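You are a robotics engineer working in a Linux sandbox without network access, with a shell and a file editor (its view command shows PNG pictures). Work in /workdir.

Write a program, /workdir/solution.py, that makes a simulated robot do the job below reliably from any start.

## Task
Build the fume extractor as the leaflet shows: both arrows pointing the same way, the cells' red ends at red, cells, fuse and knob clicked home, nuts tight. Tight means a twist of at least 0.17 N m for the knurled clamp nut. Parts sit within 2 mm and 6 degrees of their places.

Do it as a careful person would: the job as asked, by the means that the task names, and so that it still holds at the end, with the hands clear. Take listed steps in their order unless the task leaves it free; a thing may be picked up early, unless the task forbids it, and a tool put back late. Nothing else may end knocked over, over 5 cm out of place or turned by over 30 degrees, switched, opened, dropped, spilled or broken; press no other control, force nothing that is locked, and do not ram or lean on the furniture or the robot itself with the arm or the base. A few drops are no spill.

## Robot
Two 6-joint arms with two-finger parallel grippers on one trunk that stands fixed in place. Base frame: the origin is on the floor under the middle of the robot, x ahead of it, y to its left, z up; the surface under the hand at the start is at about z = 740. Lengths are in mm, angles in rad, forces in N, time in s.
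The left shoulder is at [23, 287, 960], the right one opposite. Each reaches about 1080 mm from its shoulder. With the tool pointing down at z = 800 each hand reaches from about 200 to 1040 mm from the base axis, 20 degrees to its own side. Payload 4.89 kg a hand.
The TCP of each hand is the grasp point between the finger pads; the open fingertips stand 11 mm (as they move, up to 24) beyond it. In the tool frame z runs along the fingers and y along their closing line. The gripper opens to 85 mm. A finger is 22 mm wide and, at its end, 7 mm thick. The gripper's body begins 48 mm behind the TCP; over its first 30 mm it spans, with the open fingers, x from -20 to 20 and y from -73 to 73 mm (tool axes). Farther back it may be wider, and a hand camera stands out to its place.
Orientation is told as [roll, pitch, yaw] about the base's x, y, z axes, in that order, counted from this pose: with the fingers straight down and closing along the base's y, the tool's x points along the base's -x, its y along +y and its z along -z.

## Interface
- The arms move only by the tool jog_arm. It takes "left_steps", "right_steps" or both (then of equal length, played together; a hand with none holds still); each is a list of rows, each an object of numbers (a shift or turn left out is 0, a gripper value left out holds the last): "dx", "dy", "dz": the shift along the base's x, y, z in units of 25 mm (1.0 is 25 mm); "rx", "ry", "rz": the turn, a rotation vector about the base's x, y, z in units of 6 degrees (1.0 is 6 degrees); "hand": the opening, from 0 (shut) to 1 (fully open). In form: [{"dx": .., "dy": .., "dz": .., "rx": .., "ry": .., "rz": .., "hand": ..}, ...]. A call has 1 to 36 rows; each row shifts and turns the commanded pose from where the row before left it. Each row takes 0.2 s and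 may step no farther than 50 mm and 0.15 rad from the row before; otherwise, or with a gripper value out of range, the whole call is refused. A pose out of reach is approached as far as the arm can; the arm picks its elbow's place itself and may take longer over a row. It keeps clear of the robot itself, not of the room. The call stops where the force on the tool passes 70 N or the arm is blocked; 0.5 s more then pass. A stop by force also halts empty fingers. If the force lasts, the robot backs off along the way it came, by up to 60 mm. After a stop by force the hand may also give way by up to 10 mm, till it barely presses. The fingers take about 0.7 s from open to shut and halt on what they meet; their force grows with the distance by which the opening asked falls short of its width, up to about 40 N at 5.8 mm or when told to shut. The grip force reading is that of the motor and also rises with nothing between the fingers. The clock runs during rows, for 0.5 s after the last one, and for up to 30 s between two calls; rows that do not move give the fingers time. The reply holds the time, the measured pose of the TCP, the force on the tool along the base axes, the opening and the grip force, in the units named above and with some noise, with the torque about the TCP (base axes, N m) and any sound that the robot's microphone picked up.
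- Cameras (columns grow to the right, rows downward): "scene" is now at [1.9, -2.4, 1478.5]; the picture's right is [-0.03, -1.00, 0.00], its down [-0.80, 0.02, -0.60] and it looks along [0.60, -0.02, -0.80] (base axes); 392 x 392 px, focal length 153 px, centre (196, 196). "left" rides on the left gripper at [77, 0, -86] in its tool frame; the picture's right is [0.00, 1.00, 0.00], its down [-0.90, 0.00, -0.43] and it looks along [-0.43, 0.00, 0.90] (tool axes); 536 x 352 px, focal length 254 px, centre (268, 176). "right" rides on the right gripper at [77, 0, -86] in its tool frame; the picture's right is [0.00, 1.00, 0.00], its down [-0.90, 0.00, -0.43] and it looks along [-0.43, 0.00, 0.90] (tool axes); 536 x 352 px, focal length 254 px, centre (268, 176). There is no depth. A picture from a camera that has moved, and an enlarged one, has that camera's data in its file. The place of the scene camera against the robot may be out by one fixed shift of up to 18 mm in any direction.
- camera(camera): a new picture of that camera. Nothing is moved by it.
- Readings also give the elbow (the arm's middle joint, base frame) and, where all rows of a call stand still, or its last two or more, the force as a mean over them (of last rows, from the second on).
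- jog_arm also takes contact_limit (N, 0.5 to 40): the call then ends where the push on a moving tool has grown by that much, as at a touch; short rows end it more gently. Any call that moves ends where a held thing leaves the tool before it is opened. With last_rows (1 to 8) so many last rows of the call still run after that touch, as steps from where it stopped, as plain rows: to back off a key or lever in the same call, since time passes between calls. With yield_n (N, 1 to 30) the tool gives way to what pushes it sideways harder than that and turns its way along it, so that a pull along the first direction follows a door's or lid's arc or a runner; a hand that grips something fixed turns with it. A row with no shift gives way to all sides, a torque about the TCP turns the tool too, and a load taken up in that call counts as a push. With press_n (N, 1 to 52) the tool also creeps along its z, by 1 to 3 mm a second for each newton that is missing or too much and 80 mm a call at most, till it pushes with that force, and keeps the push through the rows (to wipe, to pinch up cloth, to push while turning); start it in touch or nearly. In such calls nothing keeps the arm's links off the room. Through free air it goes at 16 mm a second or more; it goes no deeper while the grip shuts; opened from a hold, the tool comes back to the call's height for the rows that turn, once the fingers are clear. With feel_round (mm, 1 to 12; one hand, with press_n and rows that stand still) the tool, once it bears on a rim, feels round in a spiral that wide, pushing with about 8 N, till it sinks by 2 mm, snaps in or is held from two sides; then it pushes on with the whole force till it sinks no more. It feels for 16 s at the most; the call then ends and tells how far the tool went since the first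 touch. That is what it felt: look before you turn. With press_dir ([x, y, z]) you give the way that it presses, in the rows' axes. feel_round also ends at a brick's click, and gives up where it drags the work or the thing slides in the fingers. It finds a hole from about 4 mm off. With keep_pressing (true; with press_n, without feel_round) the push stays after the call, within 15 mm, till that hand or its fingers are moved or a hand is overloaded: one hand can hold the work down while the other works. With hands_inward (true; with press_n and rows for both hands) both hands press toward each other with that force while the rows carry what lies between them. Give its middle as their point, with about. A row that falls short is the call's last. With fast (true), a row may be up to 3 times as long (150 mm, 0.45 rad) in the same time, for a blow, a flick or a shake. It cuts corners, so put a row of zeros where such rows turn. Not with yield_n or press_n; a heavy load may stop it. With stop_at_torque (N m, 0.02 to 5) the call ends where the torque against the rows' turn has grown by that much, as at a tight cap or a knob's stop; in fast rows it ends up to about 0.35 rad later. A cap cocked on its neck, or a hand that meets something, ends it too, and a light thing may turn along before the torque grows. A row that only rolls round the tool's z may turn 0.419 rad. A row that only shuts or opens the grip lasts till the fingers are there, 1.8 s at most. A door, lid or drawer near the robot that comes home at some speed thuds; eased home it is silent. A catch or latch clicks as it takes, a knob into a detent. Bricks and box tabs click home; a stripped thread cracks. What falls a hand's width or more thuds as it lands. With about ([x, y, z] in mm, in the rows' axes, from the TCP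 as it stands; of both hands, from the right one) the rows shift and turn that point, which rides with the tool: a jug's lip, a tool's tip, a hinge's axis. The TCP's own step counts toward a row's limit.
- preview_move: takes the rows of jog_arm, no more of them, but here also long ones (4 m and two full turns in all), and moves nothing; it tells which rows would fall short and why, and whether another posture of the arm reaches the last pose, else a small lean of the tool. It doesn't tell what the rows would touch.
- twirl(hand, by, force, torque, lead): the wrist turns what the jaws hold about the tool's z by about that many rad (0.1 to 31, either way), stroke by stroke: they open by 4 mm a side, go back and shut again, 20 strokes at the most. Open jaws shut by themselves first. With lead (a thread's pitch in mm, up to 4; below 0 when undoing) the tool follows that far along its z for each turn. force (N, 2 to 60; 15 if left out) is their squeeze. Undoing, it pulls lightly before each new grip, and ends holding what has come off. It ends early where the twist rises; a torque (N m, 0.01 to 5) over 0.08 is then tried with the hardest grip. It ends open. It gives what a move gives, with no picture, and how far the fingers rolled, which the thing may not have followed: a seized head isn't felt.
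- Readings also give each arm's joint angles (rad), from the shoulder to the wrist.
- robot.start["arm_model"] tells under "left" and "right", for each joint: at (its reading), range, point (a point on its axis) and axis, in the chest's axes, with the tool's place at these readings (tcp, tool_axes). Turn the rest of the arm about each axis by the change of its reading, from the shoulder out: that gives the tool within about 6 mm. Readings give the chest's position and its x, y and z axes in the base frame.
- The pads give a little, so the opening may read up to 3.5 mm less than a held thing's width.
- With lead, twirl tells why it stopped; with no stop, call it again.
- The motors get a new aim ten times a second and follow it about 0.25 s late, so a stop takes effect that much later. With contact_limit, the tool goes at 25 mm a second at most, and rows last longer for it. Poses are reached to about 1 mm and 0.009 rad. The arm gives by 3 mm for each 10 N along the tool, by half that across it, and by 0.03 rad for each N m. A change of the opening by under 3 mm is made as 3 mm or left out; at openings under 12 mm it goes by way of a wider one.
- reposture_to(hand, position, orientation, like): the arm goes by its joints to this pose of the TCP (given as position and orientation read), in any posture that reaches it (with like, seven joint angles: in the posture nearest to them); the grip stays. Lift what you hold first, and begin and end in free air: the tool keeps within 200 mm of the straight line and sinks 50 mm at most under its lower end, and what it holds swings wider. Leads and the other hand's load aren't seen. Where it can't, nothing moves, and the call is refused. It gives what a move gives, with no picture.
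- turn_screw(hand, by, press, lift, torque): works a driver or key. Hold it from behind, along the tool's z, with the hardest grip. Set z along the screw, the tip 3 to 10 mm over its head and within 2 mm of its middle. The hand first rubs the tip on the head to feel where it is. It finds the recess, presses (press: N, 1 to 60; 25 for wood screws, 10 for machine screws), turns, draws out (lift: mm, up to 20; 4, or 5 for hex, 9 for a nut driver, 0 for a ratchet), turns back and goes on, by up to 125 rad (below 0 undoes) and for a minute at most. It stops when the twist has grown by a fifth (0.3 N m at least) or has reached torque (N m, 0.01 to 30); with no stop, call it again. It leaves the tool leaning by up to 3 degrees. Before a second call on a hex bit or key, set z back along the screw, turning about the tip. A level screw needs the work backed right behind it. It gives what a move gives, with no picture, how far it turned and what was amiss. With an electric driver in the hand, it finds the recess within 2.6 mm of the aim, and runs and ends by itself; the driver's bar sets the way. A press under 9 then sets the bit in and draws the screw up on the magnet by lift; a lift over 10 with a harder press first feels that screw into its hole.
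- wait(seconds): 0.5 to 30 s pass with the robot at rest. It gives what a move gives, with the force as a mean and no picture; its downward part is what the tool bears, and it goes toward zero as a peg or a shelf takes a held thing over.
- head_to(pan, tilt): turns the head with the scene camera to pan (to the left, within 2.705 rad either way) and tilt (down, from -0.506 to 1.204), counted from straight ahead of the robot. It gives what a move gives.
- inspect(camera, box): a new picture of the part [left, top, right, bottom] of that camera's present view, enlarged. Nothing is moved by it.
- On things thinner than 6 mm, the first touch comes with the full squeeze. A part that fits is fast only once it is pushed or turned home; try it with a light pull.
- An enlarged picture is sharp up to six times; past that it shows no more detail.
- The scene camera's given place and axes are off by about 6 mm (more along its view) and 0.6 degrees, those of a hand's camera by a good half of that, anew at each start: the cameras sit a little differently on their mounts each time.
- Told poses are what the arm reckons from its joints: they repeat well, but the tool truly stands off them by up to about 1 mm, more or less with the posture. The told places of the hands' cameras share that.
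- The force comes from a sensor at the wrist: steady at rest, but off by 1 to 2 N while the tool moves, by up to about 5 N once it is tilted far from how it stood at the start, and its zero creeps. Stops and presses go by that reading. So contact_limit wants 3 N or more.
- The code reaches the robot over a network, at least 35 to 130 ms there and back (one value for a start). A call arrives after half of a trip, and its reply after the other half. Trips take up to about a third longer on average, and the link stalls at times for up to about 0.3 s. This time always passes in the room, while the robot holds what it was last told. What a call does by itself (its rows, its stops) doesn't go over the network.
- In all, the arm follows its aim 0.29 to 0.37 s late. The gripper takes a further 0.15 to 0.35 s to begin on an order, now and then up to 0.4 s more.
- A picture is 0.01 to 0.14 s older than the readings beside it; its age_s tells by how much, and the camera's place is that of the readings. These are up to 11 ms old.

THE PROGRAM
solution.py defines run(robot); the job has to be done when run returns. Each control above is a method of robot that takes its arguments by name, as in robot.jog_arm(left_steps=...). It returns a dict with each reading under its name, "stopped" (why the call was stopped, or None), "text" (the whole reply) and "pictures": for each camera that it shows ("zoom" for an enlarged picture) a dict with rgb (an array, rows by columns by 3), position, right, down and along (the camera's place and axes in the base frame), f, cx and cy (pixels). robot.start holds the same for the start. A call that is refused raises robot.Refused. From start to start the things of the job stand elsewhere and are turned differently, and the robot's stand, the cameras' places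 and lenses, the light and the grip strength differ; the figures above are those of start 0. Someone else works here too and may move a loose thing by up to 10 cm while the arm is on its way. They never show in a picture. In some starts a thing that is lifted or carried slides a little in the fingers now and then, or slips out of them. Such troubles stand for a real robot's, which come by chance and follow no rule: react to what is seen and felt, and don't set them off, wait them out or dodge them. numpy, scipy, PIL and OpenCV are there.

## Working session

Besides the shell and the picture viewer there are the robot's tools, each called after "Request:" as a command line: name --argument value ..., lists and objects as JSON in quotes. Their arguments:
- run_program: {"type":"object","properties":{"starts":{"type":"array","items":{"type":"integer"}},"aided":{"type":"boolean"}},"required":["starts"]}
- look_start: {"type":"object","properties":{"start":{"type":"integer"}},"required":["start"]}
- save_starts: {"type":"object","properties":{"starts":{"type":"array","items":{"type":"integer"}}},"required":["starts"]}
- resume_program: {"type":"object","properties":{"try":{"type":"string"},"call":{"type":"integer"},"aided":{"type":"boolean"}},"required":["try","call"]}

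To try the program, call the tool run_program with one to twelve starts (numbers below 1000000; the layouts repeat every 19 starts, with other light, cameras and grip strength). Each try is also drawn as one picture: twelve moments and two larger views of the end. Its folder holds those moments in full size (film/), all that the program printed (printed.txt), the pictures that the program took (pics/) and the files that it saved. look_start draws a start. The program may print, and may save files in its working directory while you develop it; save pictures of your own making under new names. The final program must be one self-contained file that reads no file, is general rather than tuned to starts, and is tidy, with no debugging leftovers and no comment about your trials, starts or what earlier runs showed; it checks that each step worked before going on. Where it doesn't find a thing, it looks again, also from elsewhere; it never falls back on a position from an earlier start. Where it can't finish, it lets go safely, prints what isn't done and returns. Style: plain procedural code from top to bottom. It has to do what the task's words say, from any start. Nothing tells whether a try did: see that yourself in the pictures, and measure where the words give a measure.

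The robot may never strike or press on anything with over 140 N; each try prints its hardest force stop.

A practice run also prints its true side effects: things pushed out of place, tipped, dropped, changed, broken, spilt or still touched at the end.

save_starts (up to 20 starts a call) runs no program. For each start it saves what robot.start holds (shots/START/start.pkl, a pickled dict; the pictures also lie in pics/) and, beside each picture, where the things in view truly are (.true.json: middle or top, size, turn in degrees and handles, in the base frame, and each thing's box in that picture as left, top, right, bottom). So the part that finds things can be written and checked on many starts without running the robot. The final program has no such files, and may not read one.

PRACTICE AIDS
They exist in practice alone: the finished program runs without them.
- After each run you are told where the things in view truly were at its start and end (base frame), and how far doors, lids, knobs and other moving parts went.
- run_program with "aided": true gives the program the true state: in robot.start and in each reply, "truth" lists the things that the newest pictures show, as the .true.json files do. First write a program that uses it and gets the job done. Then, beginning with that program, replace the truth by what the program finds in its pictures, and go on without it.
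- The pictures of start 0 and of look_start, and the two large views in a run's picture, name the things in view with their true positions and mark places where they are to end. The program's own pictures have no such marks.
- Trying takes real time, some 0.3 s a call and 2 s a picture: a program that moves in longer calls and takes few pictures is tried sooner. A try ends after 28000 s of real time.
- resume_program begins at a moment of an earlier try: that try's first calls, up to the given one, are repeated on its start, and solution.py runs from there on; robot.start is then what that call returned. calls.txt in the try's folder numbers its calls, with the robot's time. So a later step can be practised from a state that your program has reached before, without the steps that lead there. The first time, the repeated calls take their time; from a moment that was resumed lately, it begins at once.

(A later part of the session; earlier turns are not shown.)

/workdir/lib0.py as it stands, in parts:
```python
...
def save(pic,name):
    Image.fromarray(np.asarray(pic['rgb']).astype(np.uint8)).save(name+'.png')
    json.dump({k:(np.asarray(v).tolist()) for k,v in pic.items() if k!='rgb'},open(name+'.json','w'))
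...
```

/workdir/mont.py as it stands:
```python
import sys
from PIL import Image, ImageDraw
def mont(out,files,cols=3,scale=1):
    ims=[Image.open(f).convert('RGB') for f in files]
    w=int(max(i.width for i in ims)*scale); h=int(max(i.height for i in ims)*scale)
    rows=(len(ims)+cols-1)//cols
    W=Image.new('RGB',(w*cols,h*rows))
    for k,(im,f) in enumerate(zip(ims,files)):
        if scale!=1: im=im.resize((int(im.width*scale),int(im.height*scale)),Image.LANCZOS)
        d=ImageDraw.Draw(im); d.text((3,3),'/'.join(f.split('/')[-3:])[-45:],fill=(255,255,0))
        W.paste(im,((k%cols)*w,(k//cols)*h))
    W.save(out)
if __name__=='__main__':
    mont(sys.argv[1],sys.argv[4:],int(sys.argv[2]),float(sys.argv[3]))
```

View /workdir/pics/a.png

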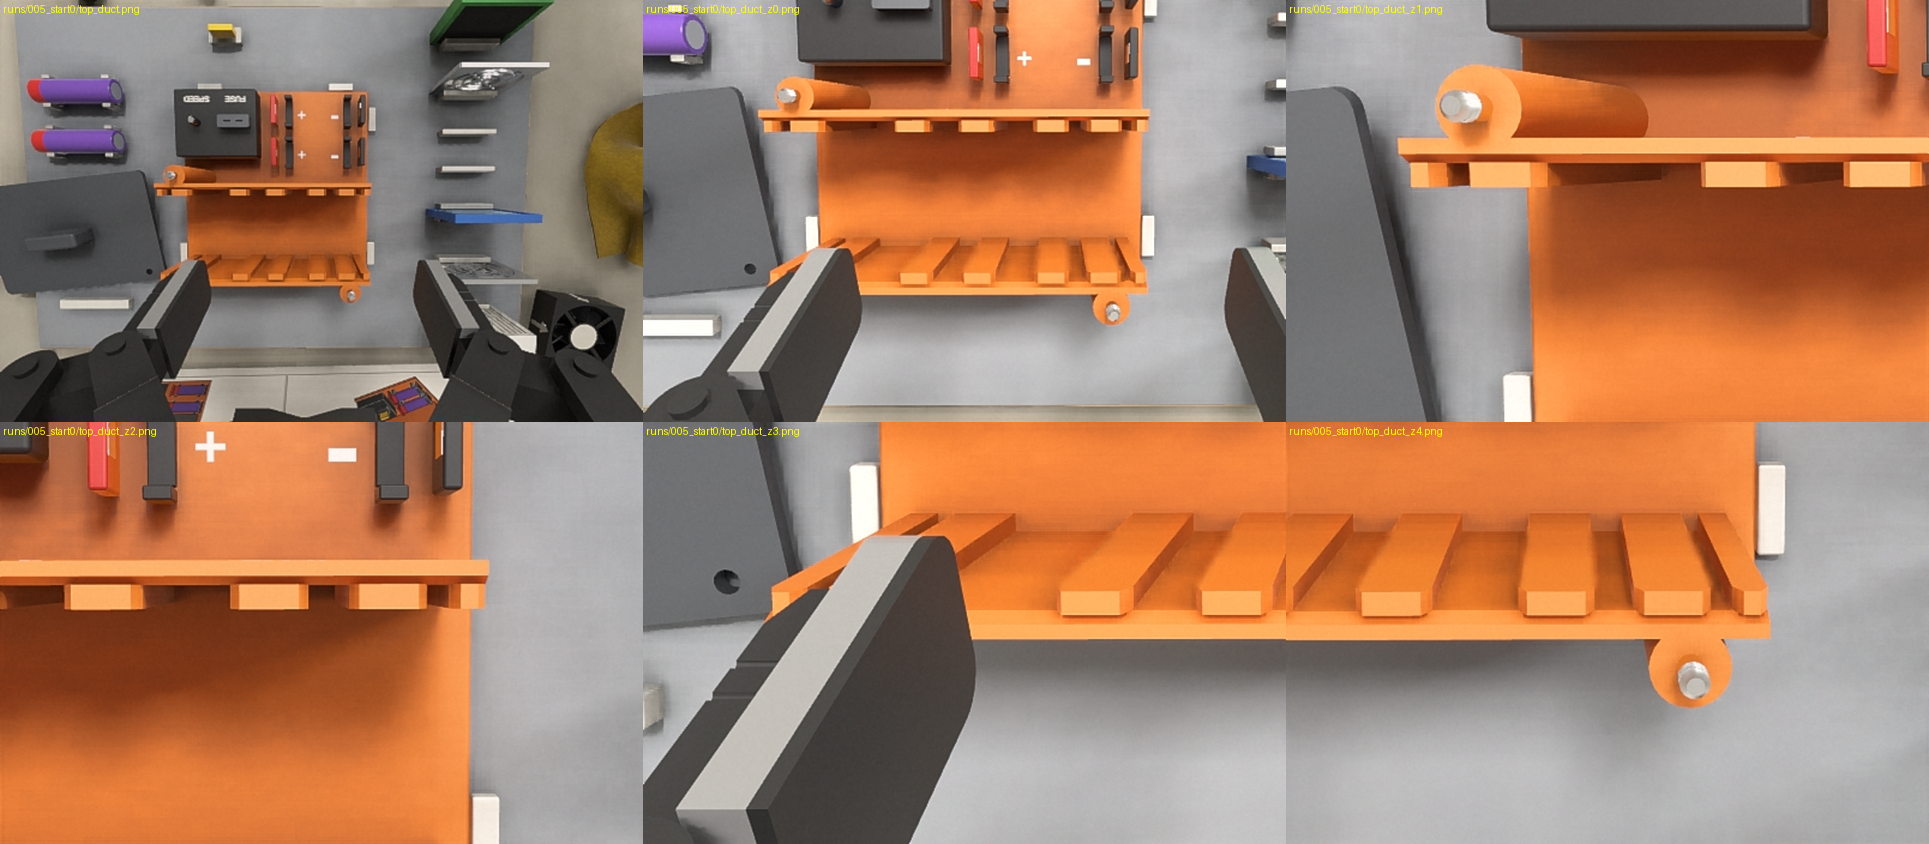

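View /workdir/pics/b.png

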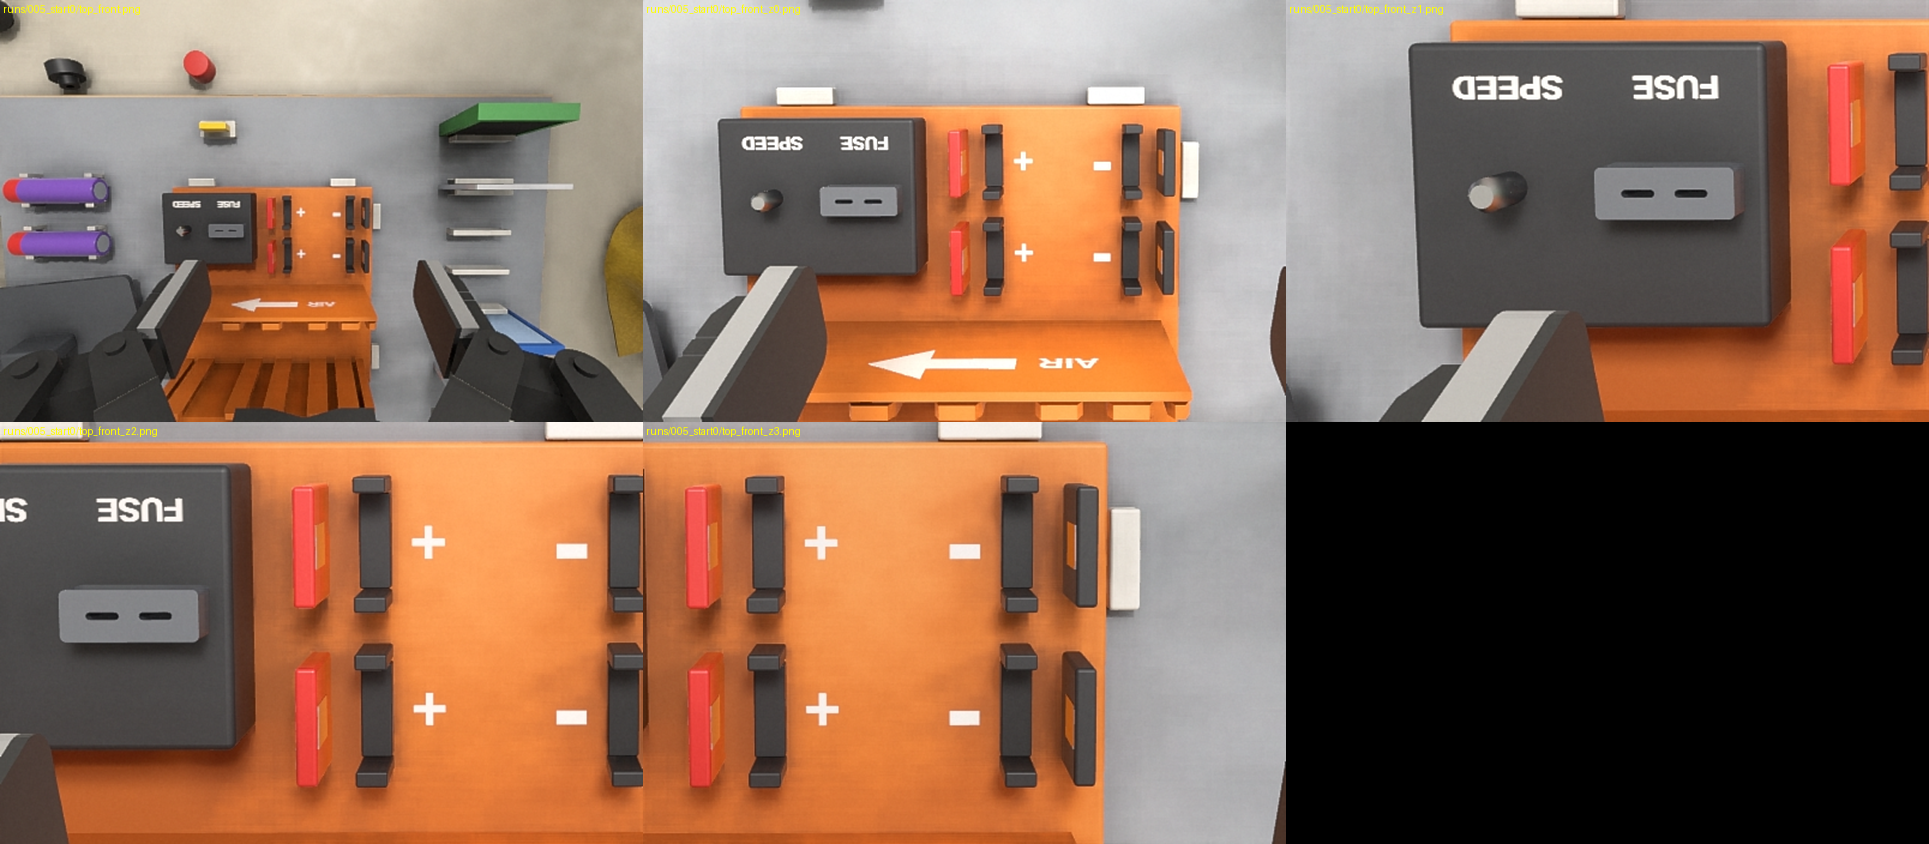

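View /workdir/pics/c.png

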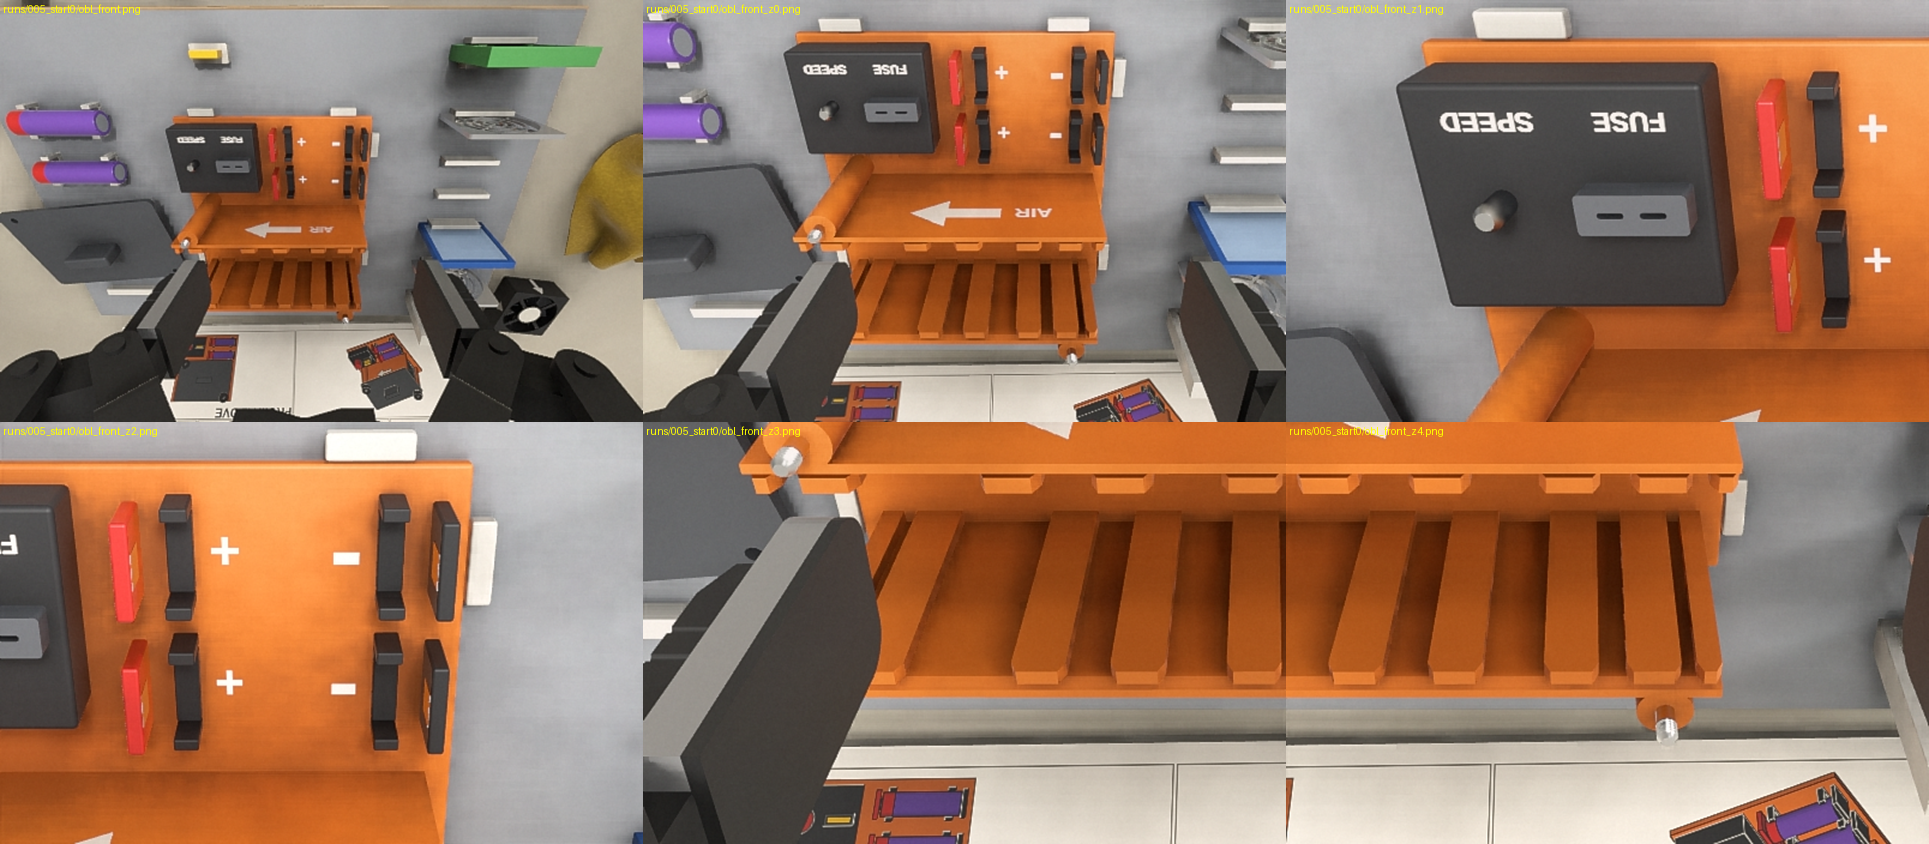

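View /workdir/pics/d.png

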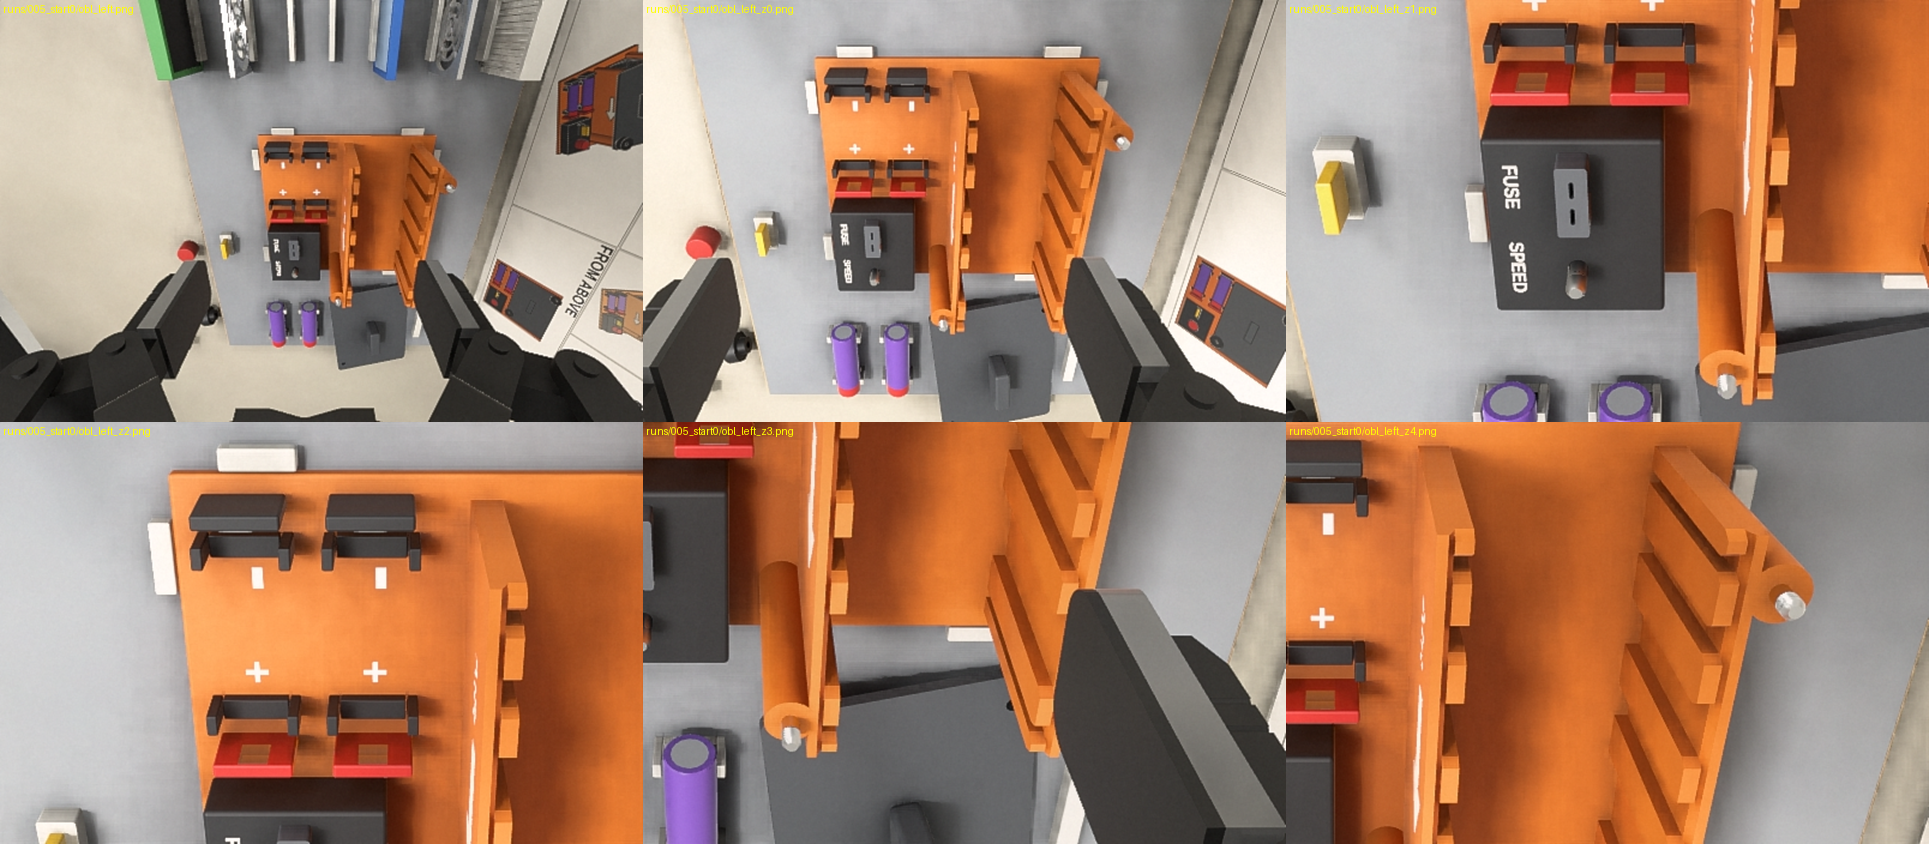

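```bash
cd /workdir; d=runs/005_start0; python3 mont.py pics/a.png 4 1 $d/rack.png $d/rack_z*.png $d/fan_z0.png $d/rack2.png $d/rack2_z*.png; python3 mont.py pics/b.png 3 1.2 $d/small*.png $d/cover*.png;python3 mont.py pics/c.png 3 1.2 $d/obl_right*.png
```

```text
(no output)
```

View /workdir/pics/a.png

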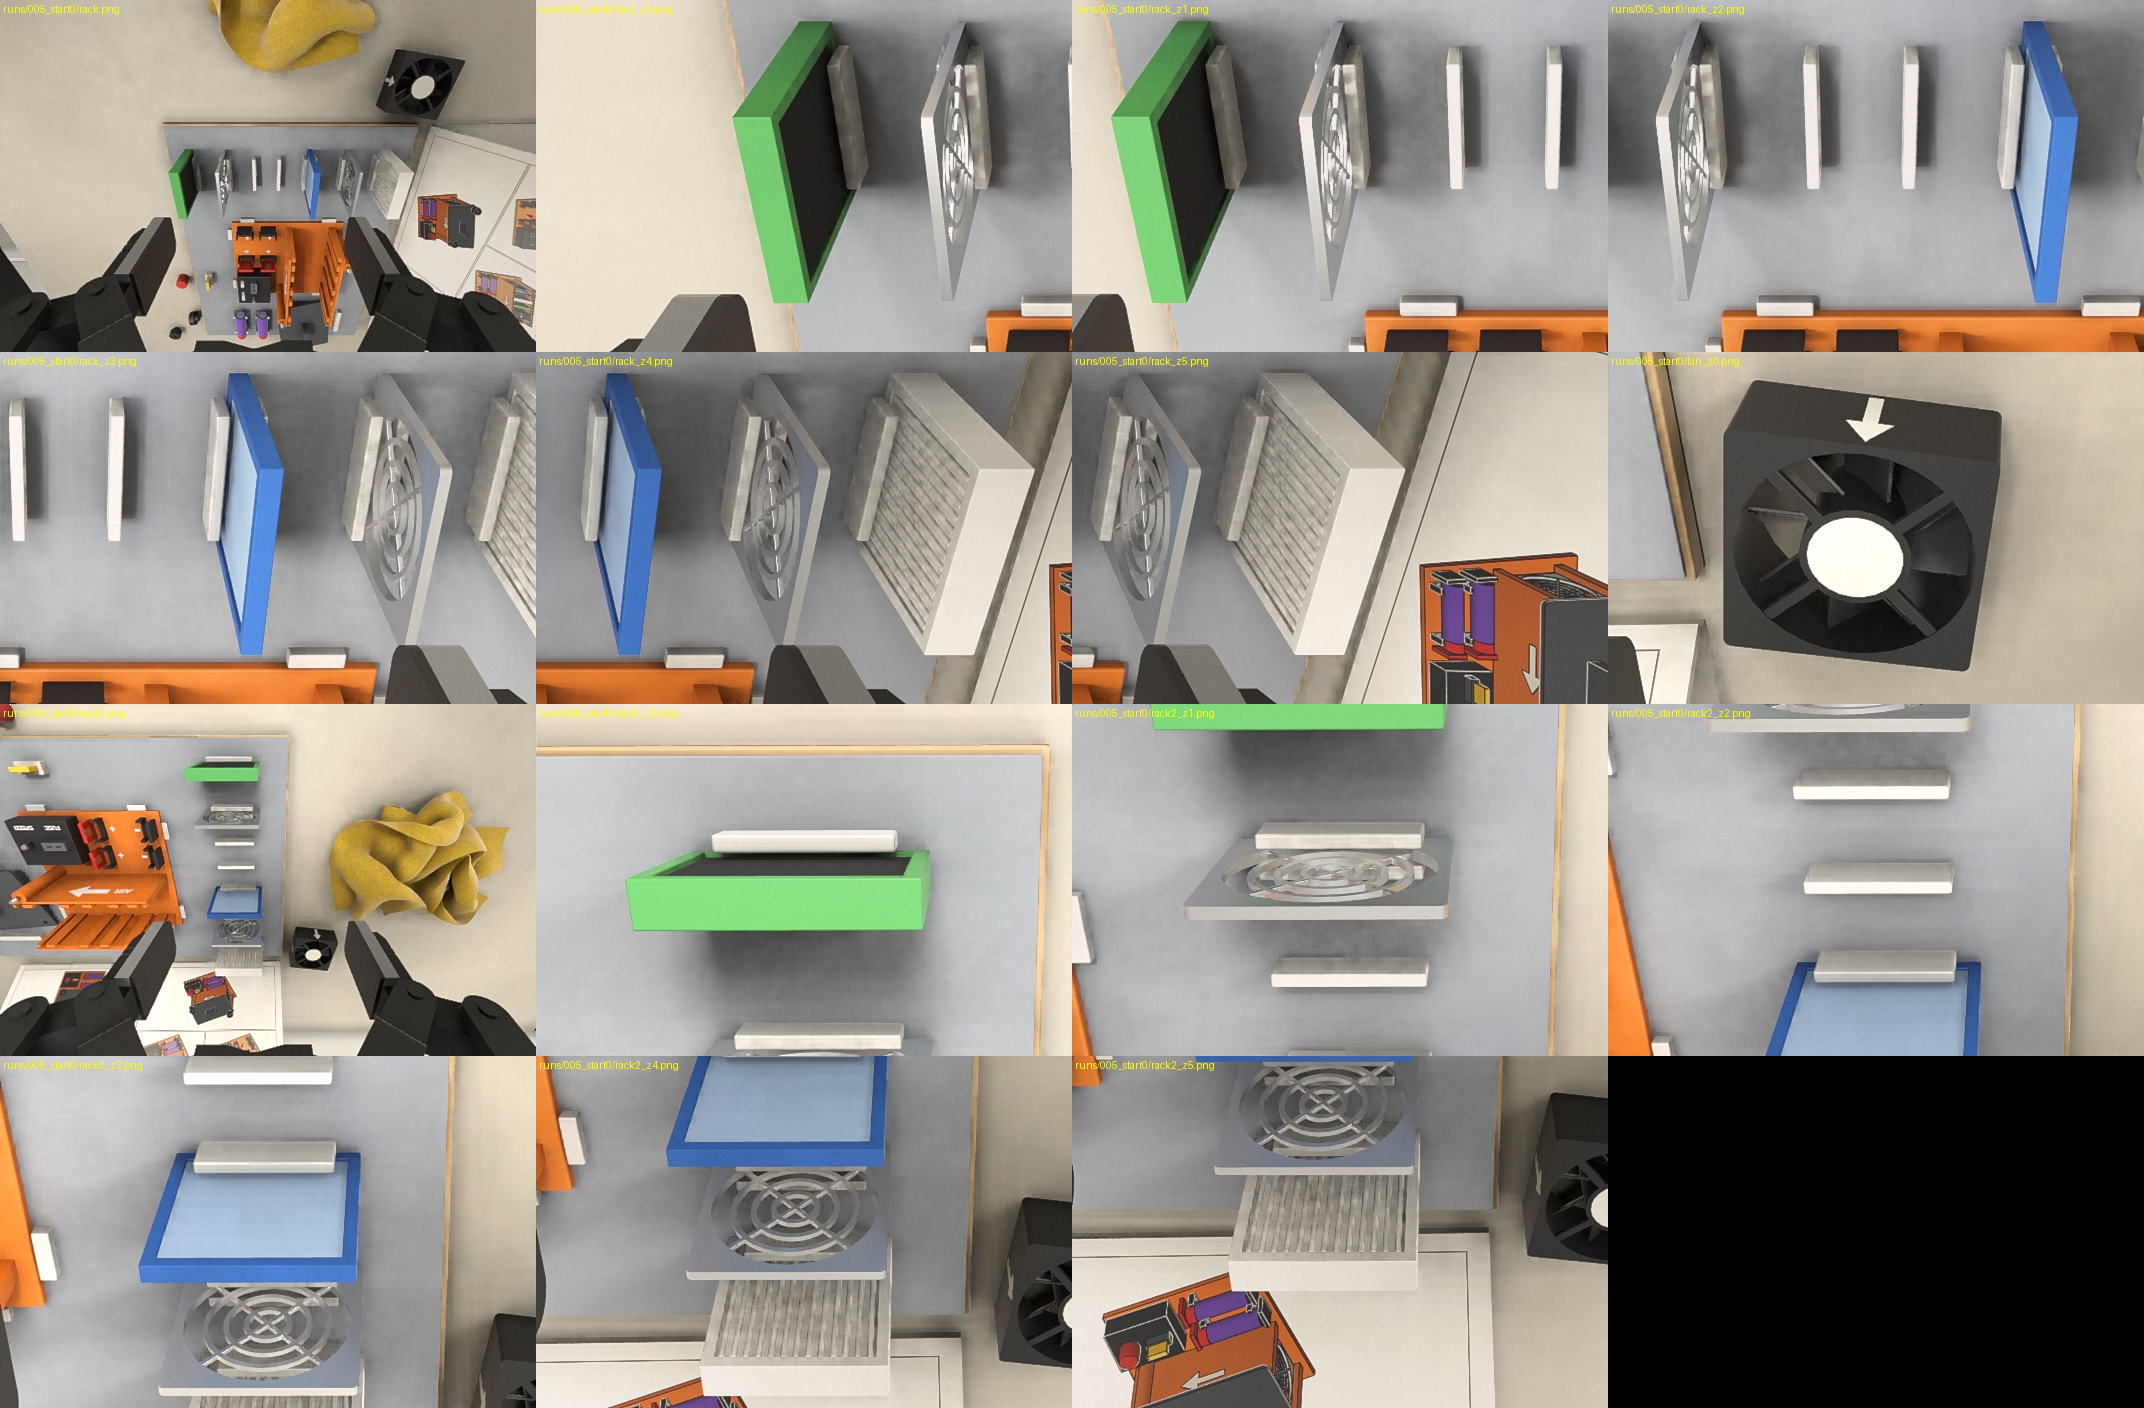

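View /workdir/pics/b.png

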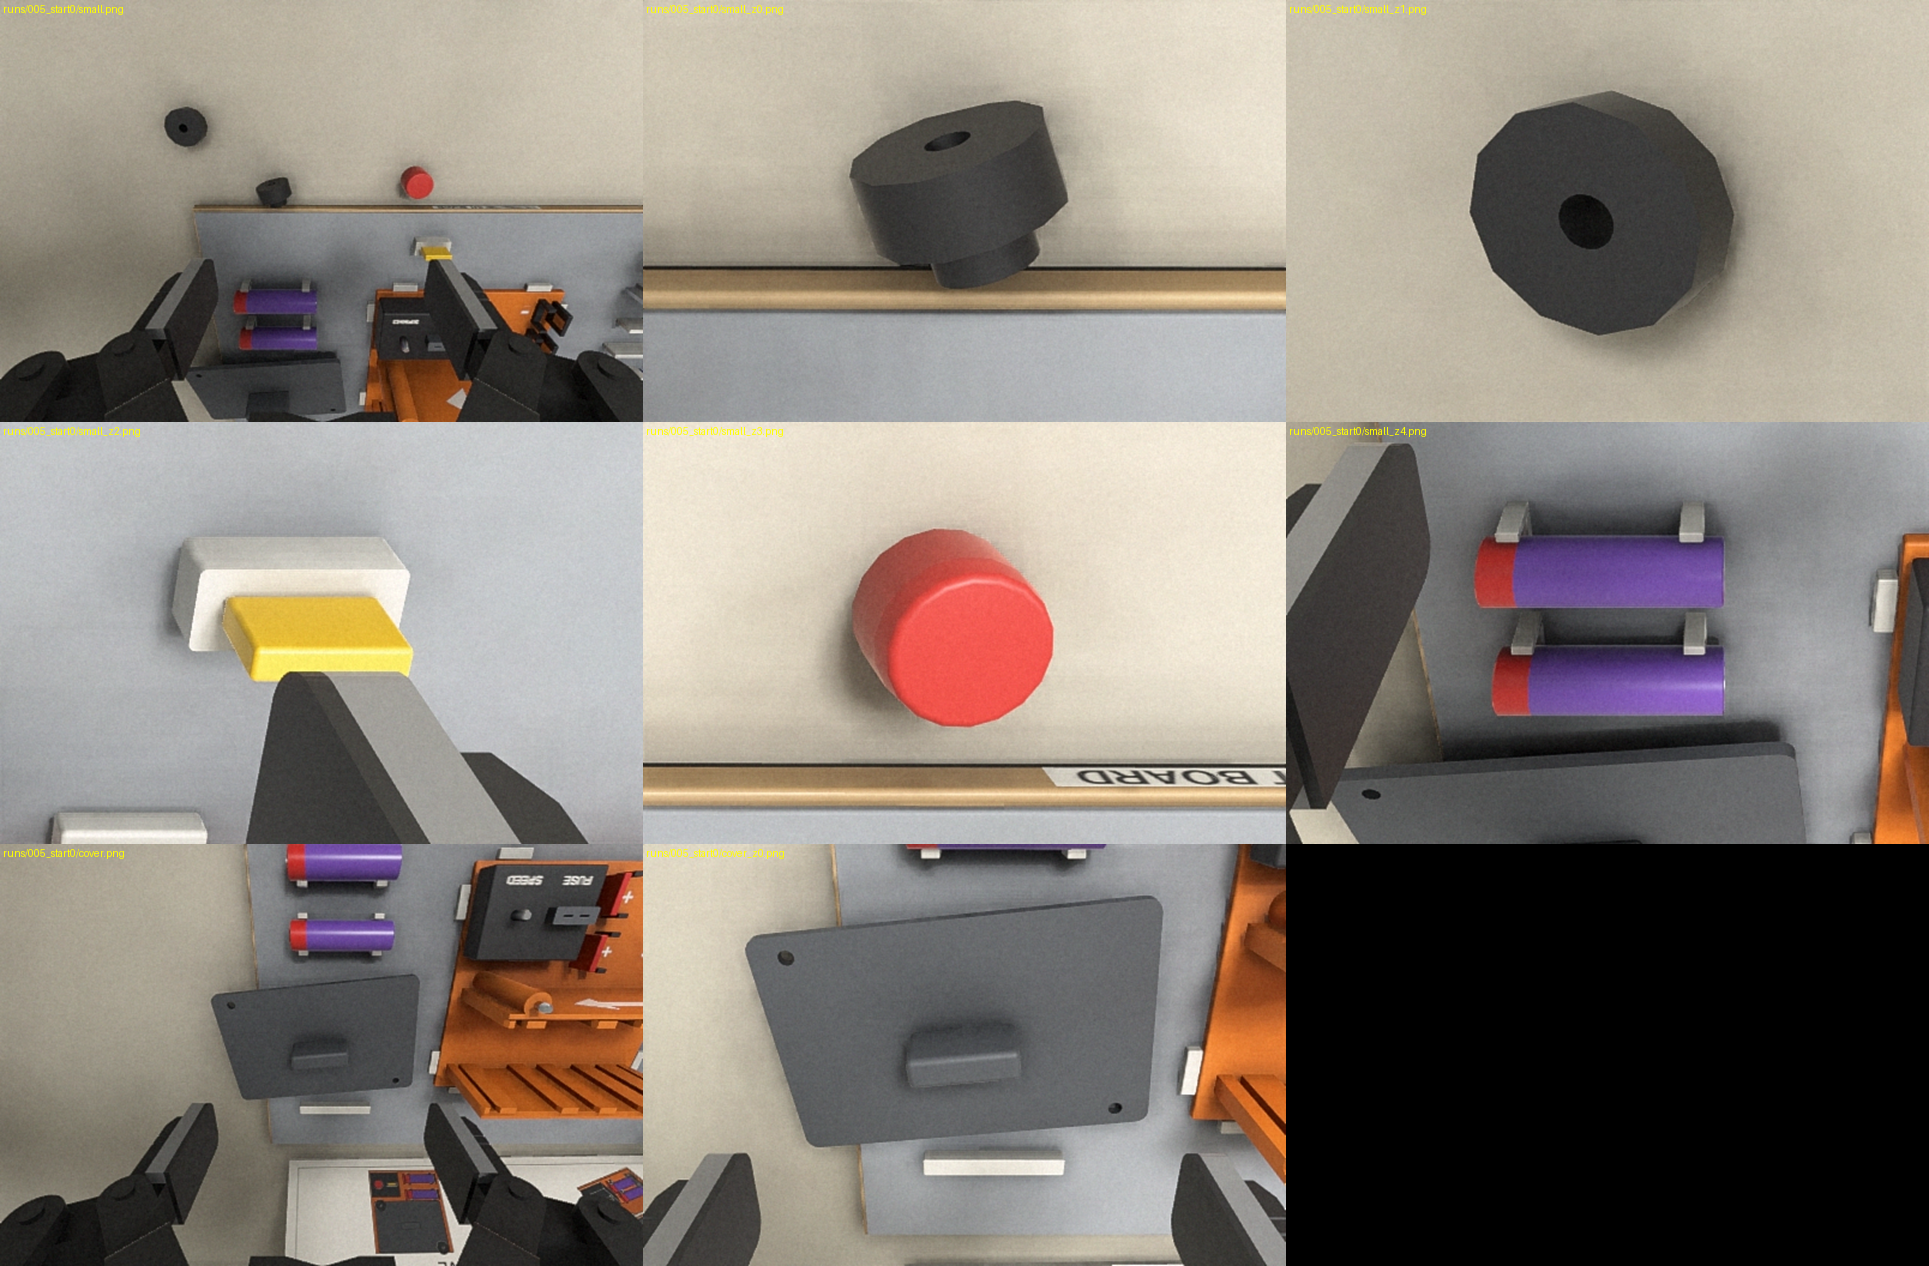

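```bash
cd /workdir; cat > dev.py <<'EOF'
import numpy as np, json, cv2
from PIL import Image
from scipy.spatial.transform import Rotation as Rot
def load(p):
    p=p[:-4] if p.endswith('.png') else p
    d=json.load(open(p+'.json')); d['rgb']=np.array(Image.open(p+'.png').convert('RGB'))
    for k in ('position','right','down','along'): d[k]=np.array(d[k],float)
    return d
def camRT(pic,cal=np.zeros(6)):
    R=np.stack([pic['right'],pic['down'],pic['along']],1)
    u,_,vt=np.linalg.svd(R); R=u@vt
    return R@Rot.from_rotvec(cal[3:6]).as_matrix(), pic['position']+R@cal[:3]
def proj(pic,P,cal=np.zeros(6)):
    R,t=camRT(pic,cal); q=(np.asarray(P,float)-t)@R
    return np.stack([pic['cx']+pic['f']*q[...,0]/q[...,2],pic['cy']+pic['f']*q[...,1]/q[...,2]],-1)
def back(pic,uv,z,cal=np.zeros(6)):
    R,t=camRT(pic,cal); d=R@np.array([(uv[0]-pic['cx'])/pic['f'],(uv[1]-pic['cy'])/pic['f'],1])
    return t+d*(z-t[2])/d[2]
EOF
cat > ba0.py <<'EOF'
from dev import *
from scipy.optimize import least_squares
d='runs/005_start0/'
def m(x,y): return ((x%643.2)/1.2,(y%422.4)/1.2)
obs={'top_duct_z0':dict(s1=m(786,96),s2=m(1113,314),p2=m(1024.5,58.5),m2=m(1083.5,62)),
'obl_front_z0':dict(s1=m(814,236),s2=m(1072,360),p1=m(1001,72.5),p2=m(1003.5,132.5),m1=m(1056.5,75.5),m2=m(1055.5,135.5),sh=m(825.5,113),f1=m(884.5,112.5),f2=m(902,112.5)),
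'obl_left_z0':dict(s1=m(942.5,325),s2=m(1123,144),p1=m(854.5,148.5),p2=m(908.5,148.5),m1=m(855,105.5),m2=m(911.5,105.5)),
'obl_left_z1':dict(sh=m(1575.5,291),f1=m(1572.5,216),f2=m(1571,191)),
'top_front_z0':dict(p1=m(1023,161),p2=m(1023.5,253),m1=m(1102,165.5),m2=m(1102,257),sh=m(757.5,203),f1=m(844,201.5),f2=m(873,201.5))}
pics={k:load(d+k) for k in obs}
names=sorted({n for o in obs.values() for n in o})
def res(x):
    r=[]
    for k,o in obs.items():
        for n,uv in o.items():
            i=names.index(n); r+=list(proj(pics[k],x[6+3*i:9+3*i],x[:6])-uv)
    return np.r_[r,x[:3]/6,x[3:6]/0.012]
x0=np.r_[np.zeros(6),np.tile([620,-55,780.],len(names))]
s=least_squares(res,x0); print(s.x[:6],np.sqrt(np.mean(s.fun**2)))
for i,n in enumerate(names): print(n,(s.x[6+3*i:9+3*i]-[623,-55,750]).round(1))
np.save('cal0L.npy',s.x[:6])
EOF
python3 ba0.py; cat runs/005_start0/top_duct.json runs/005_start0/top_duct_z1.json; ls -la --time-style=full-iso runs/005_start0/solution.py runs/005_start0/film.png runs/005_start0/top_duct.png runs/005_start0/obl_right_z4.png
```

```text
[ 3.36222966e+00  4.72341502e-01 -4.58371511e+00  3.09512590e-03
  4.67649417e-03 -4.75244732e-03] 0.4037896818897259
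f1 [-49.6 -31.7  33.1]
f2 [-49.6 -22.9  33.2]
m1 [-58.8  50.2   4.5]
m2 [-25.8  50.4   4.6]
p1 [-60.4  22.2   4.8]
p2 [-27.4  22.3   4.7]
s1 [ -6.8 -58.1  71.1]
s2 [72.  58.5 71.3]
sh [-49.5 -58.3  34.4]
{"position": [624.2, -20.2, 1012.1], "right": [0.0023, 1.0, -0.0004], "down": [0.9971, -0.0022, 0.0765], "along": [0.0765, -0.0006, -0.9971], "f": 253.6, "cx": 268.0, "cy": 176.0, "age_s": 0.045}{"position": [624.2, -20.2, 1012.1], "right": [0.0023, 1.0, -0.0003], "down": [0.9971, -0.0022, 0.0765], "along": [0.0765, -0.0005, -0.9971], "f": 1014.3, "cx": 652.0, "cy": 207.6, "age_s": 0.047}-rw-r--r-- 1 agent agent 1125337 1970-01-01 00:00:00.000000000 +0000 runs/005_start0/film.png
-rw-r--r-- 1 agent agent  270116 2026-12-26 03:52:49.729520650 +0000 runs/005_start0/obl_right_z4.png
-rw-r--r-- 1 agent agent    1727 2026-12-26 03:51:35.962048369 +0000 runs/005_start0/solution.py
-rw-r--r-- 1 agent agent  236773 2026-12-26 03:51:41.977518174 +0000 runs/005_start0/top_duct.png
```

```bash
cd /workdir; cat >> dev.py <<'EOF'
def ortho(pic,cal,O,ex,ey,xr,yr,s=6,grid=10):
    """plane through O spanned by ex (to the right) and ey (down), s px per mm, with a labelled grid"""
    xs=np.arange(xr[0],xr[1],1/s); ys=np.arange(yr[0],yr[1],1/s)
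    X,Y=np.meshgrid(xs,ys); P=np.array(O)+X[...,None]*np.array(ex,float)+Y[...,None]*np.array(ey,float)
    uv=(proj(pic,P,cal)-0.5).astype(np.float32)
    im=cv2.remap(pic['rgb'],uv[...,0],uv[...,1],cv2.INTER_CUBIC).copy()
    ov=im.copy()
    for x in range(int(np.ceil(xr[0]/grid))*grid,int(xr[1]),grid):
        c=int(round((x-xr[0])*s)); cv2.line(ov,(c,0),(c,im.shape[0]),(0,255,255),1); cv2.putText(im,str(x),(c+1,12),0,0.4,(0,0,255),1);cv2.putText(ov,str(x),(c+1,12),0,0.4,(0,0,255),1)
    for y in range(int(np.ceil(yr[0]/grid))*grid,int(yr[1]),grid):
        c=int(round((y-yr[0])*s)); cv2.line(ov,(0,c),(im.shape[1],c),(0,255,255),1); cv2.putText(im,str(y),(1,c-1),0,0.4,(0,0,255),1);cv2.putText(ov,str(y),(1,c-1),0,0.4,(0,0,255),1)
    return cv2.addWeighted(im,0.65,ov,0.35,0)
EOF
python3 -c "
from dev import *
cal=np.load('cal0L.npy'); d='runs/005_start0/'
a=ortho(load(d+'top_duct_z0'),cal,[623,-55,750+65],[0,1,0],[1,0,0],(-85,85),(-25,85),10)
Image.fromarray(a).save('pics/a.png')
a=ortho(load(d+'top_front_z0'),cal,[623,-55,750+4.5],[0,1,0],[1,0,0],(-90,90),(-95,10),10)
Image.fromarray(a).save('pics/b.png')
"

```

```text
(no output)
```

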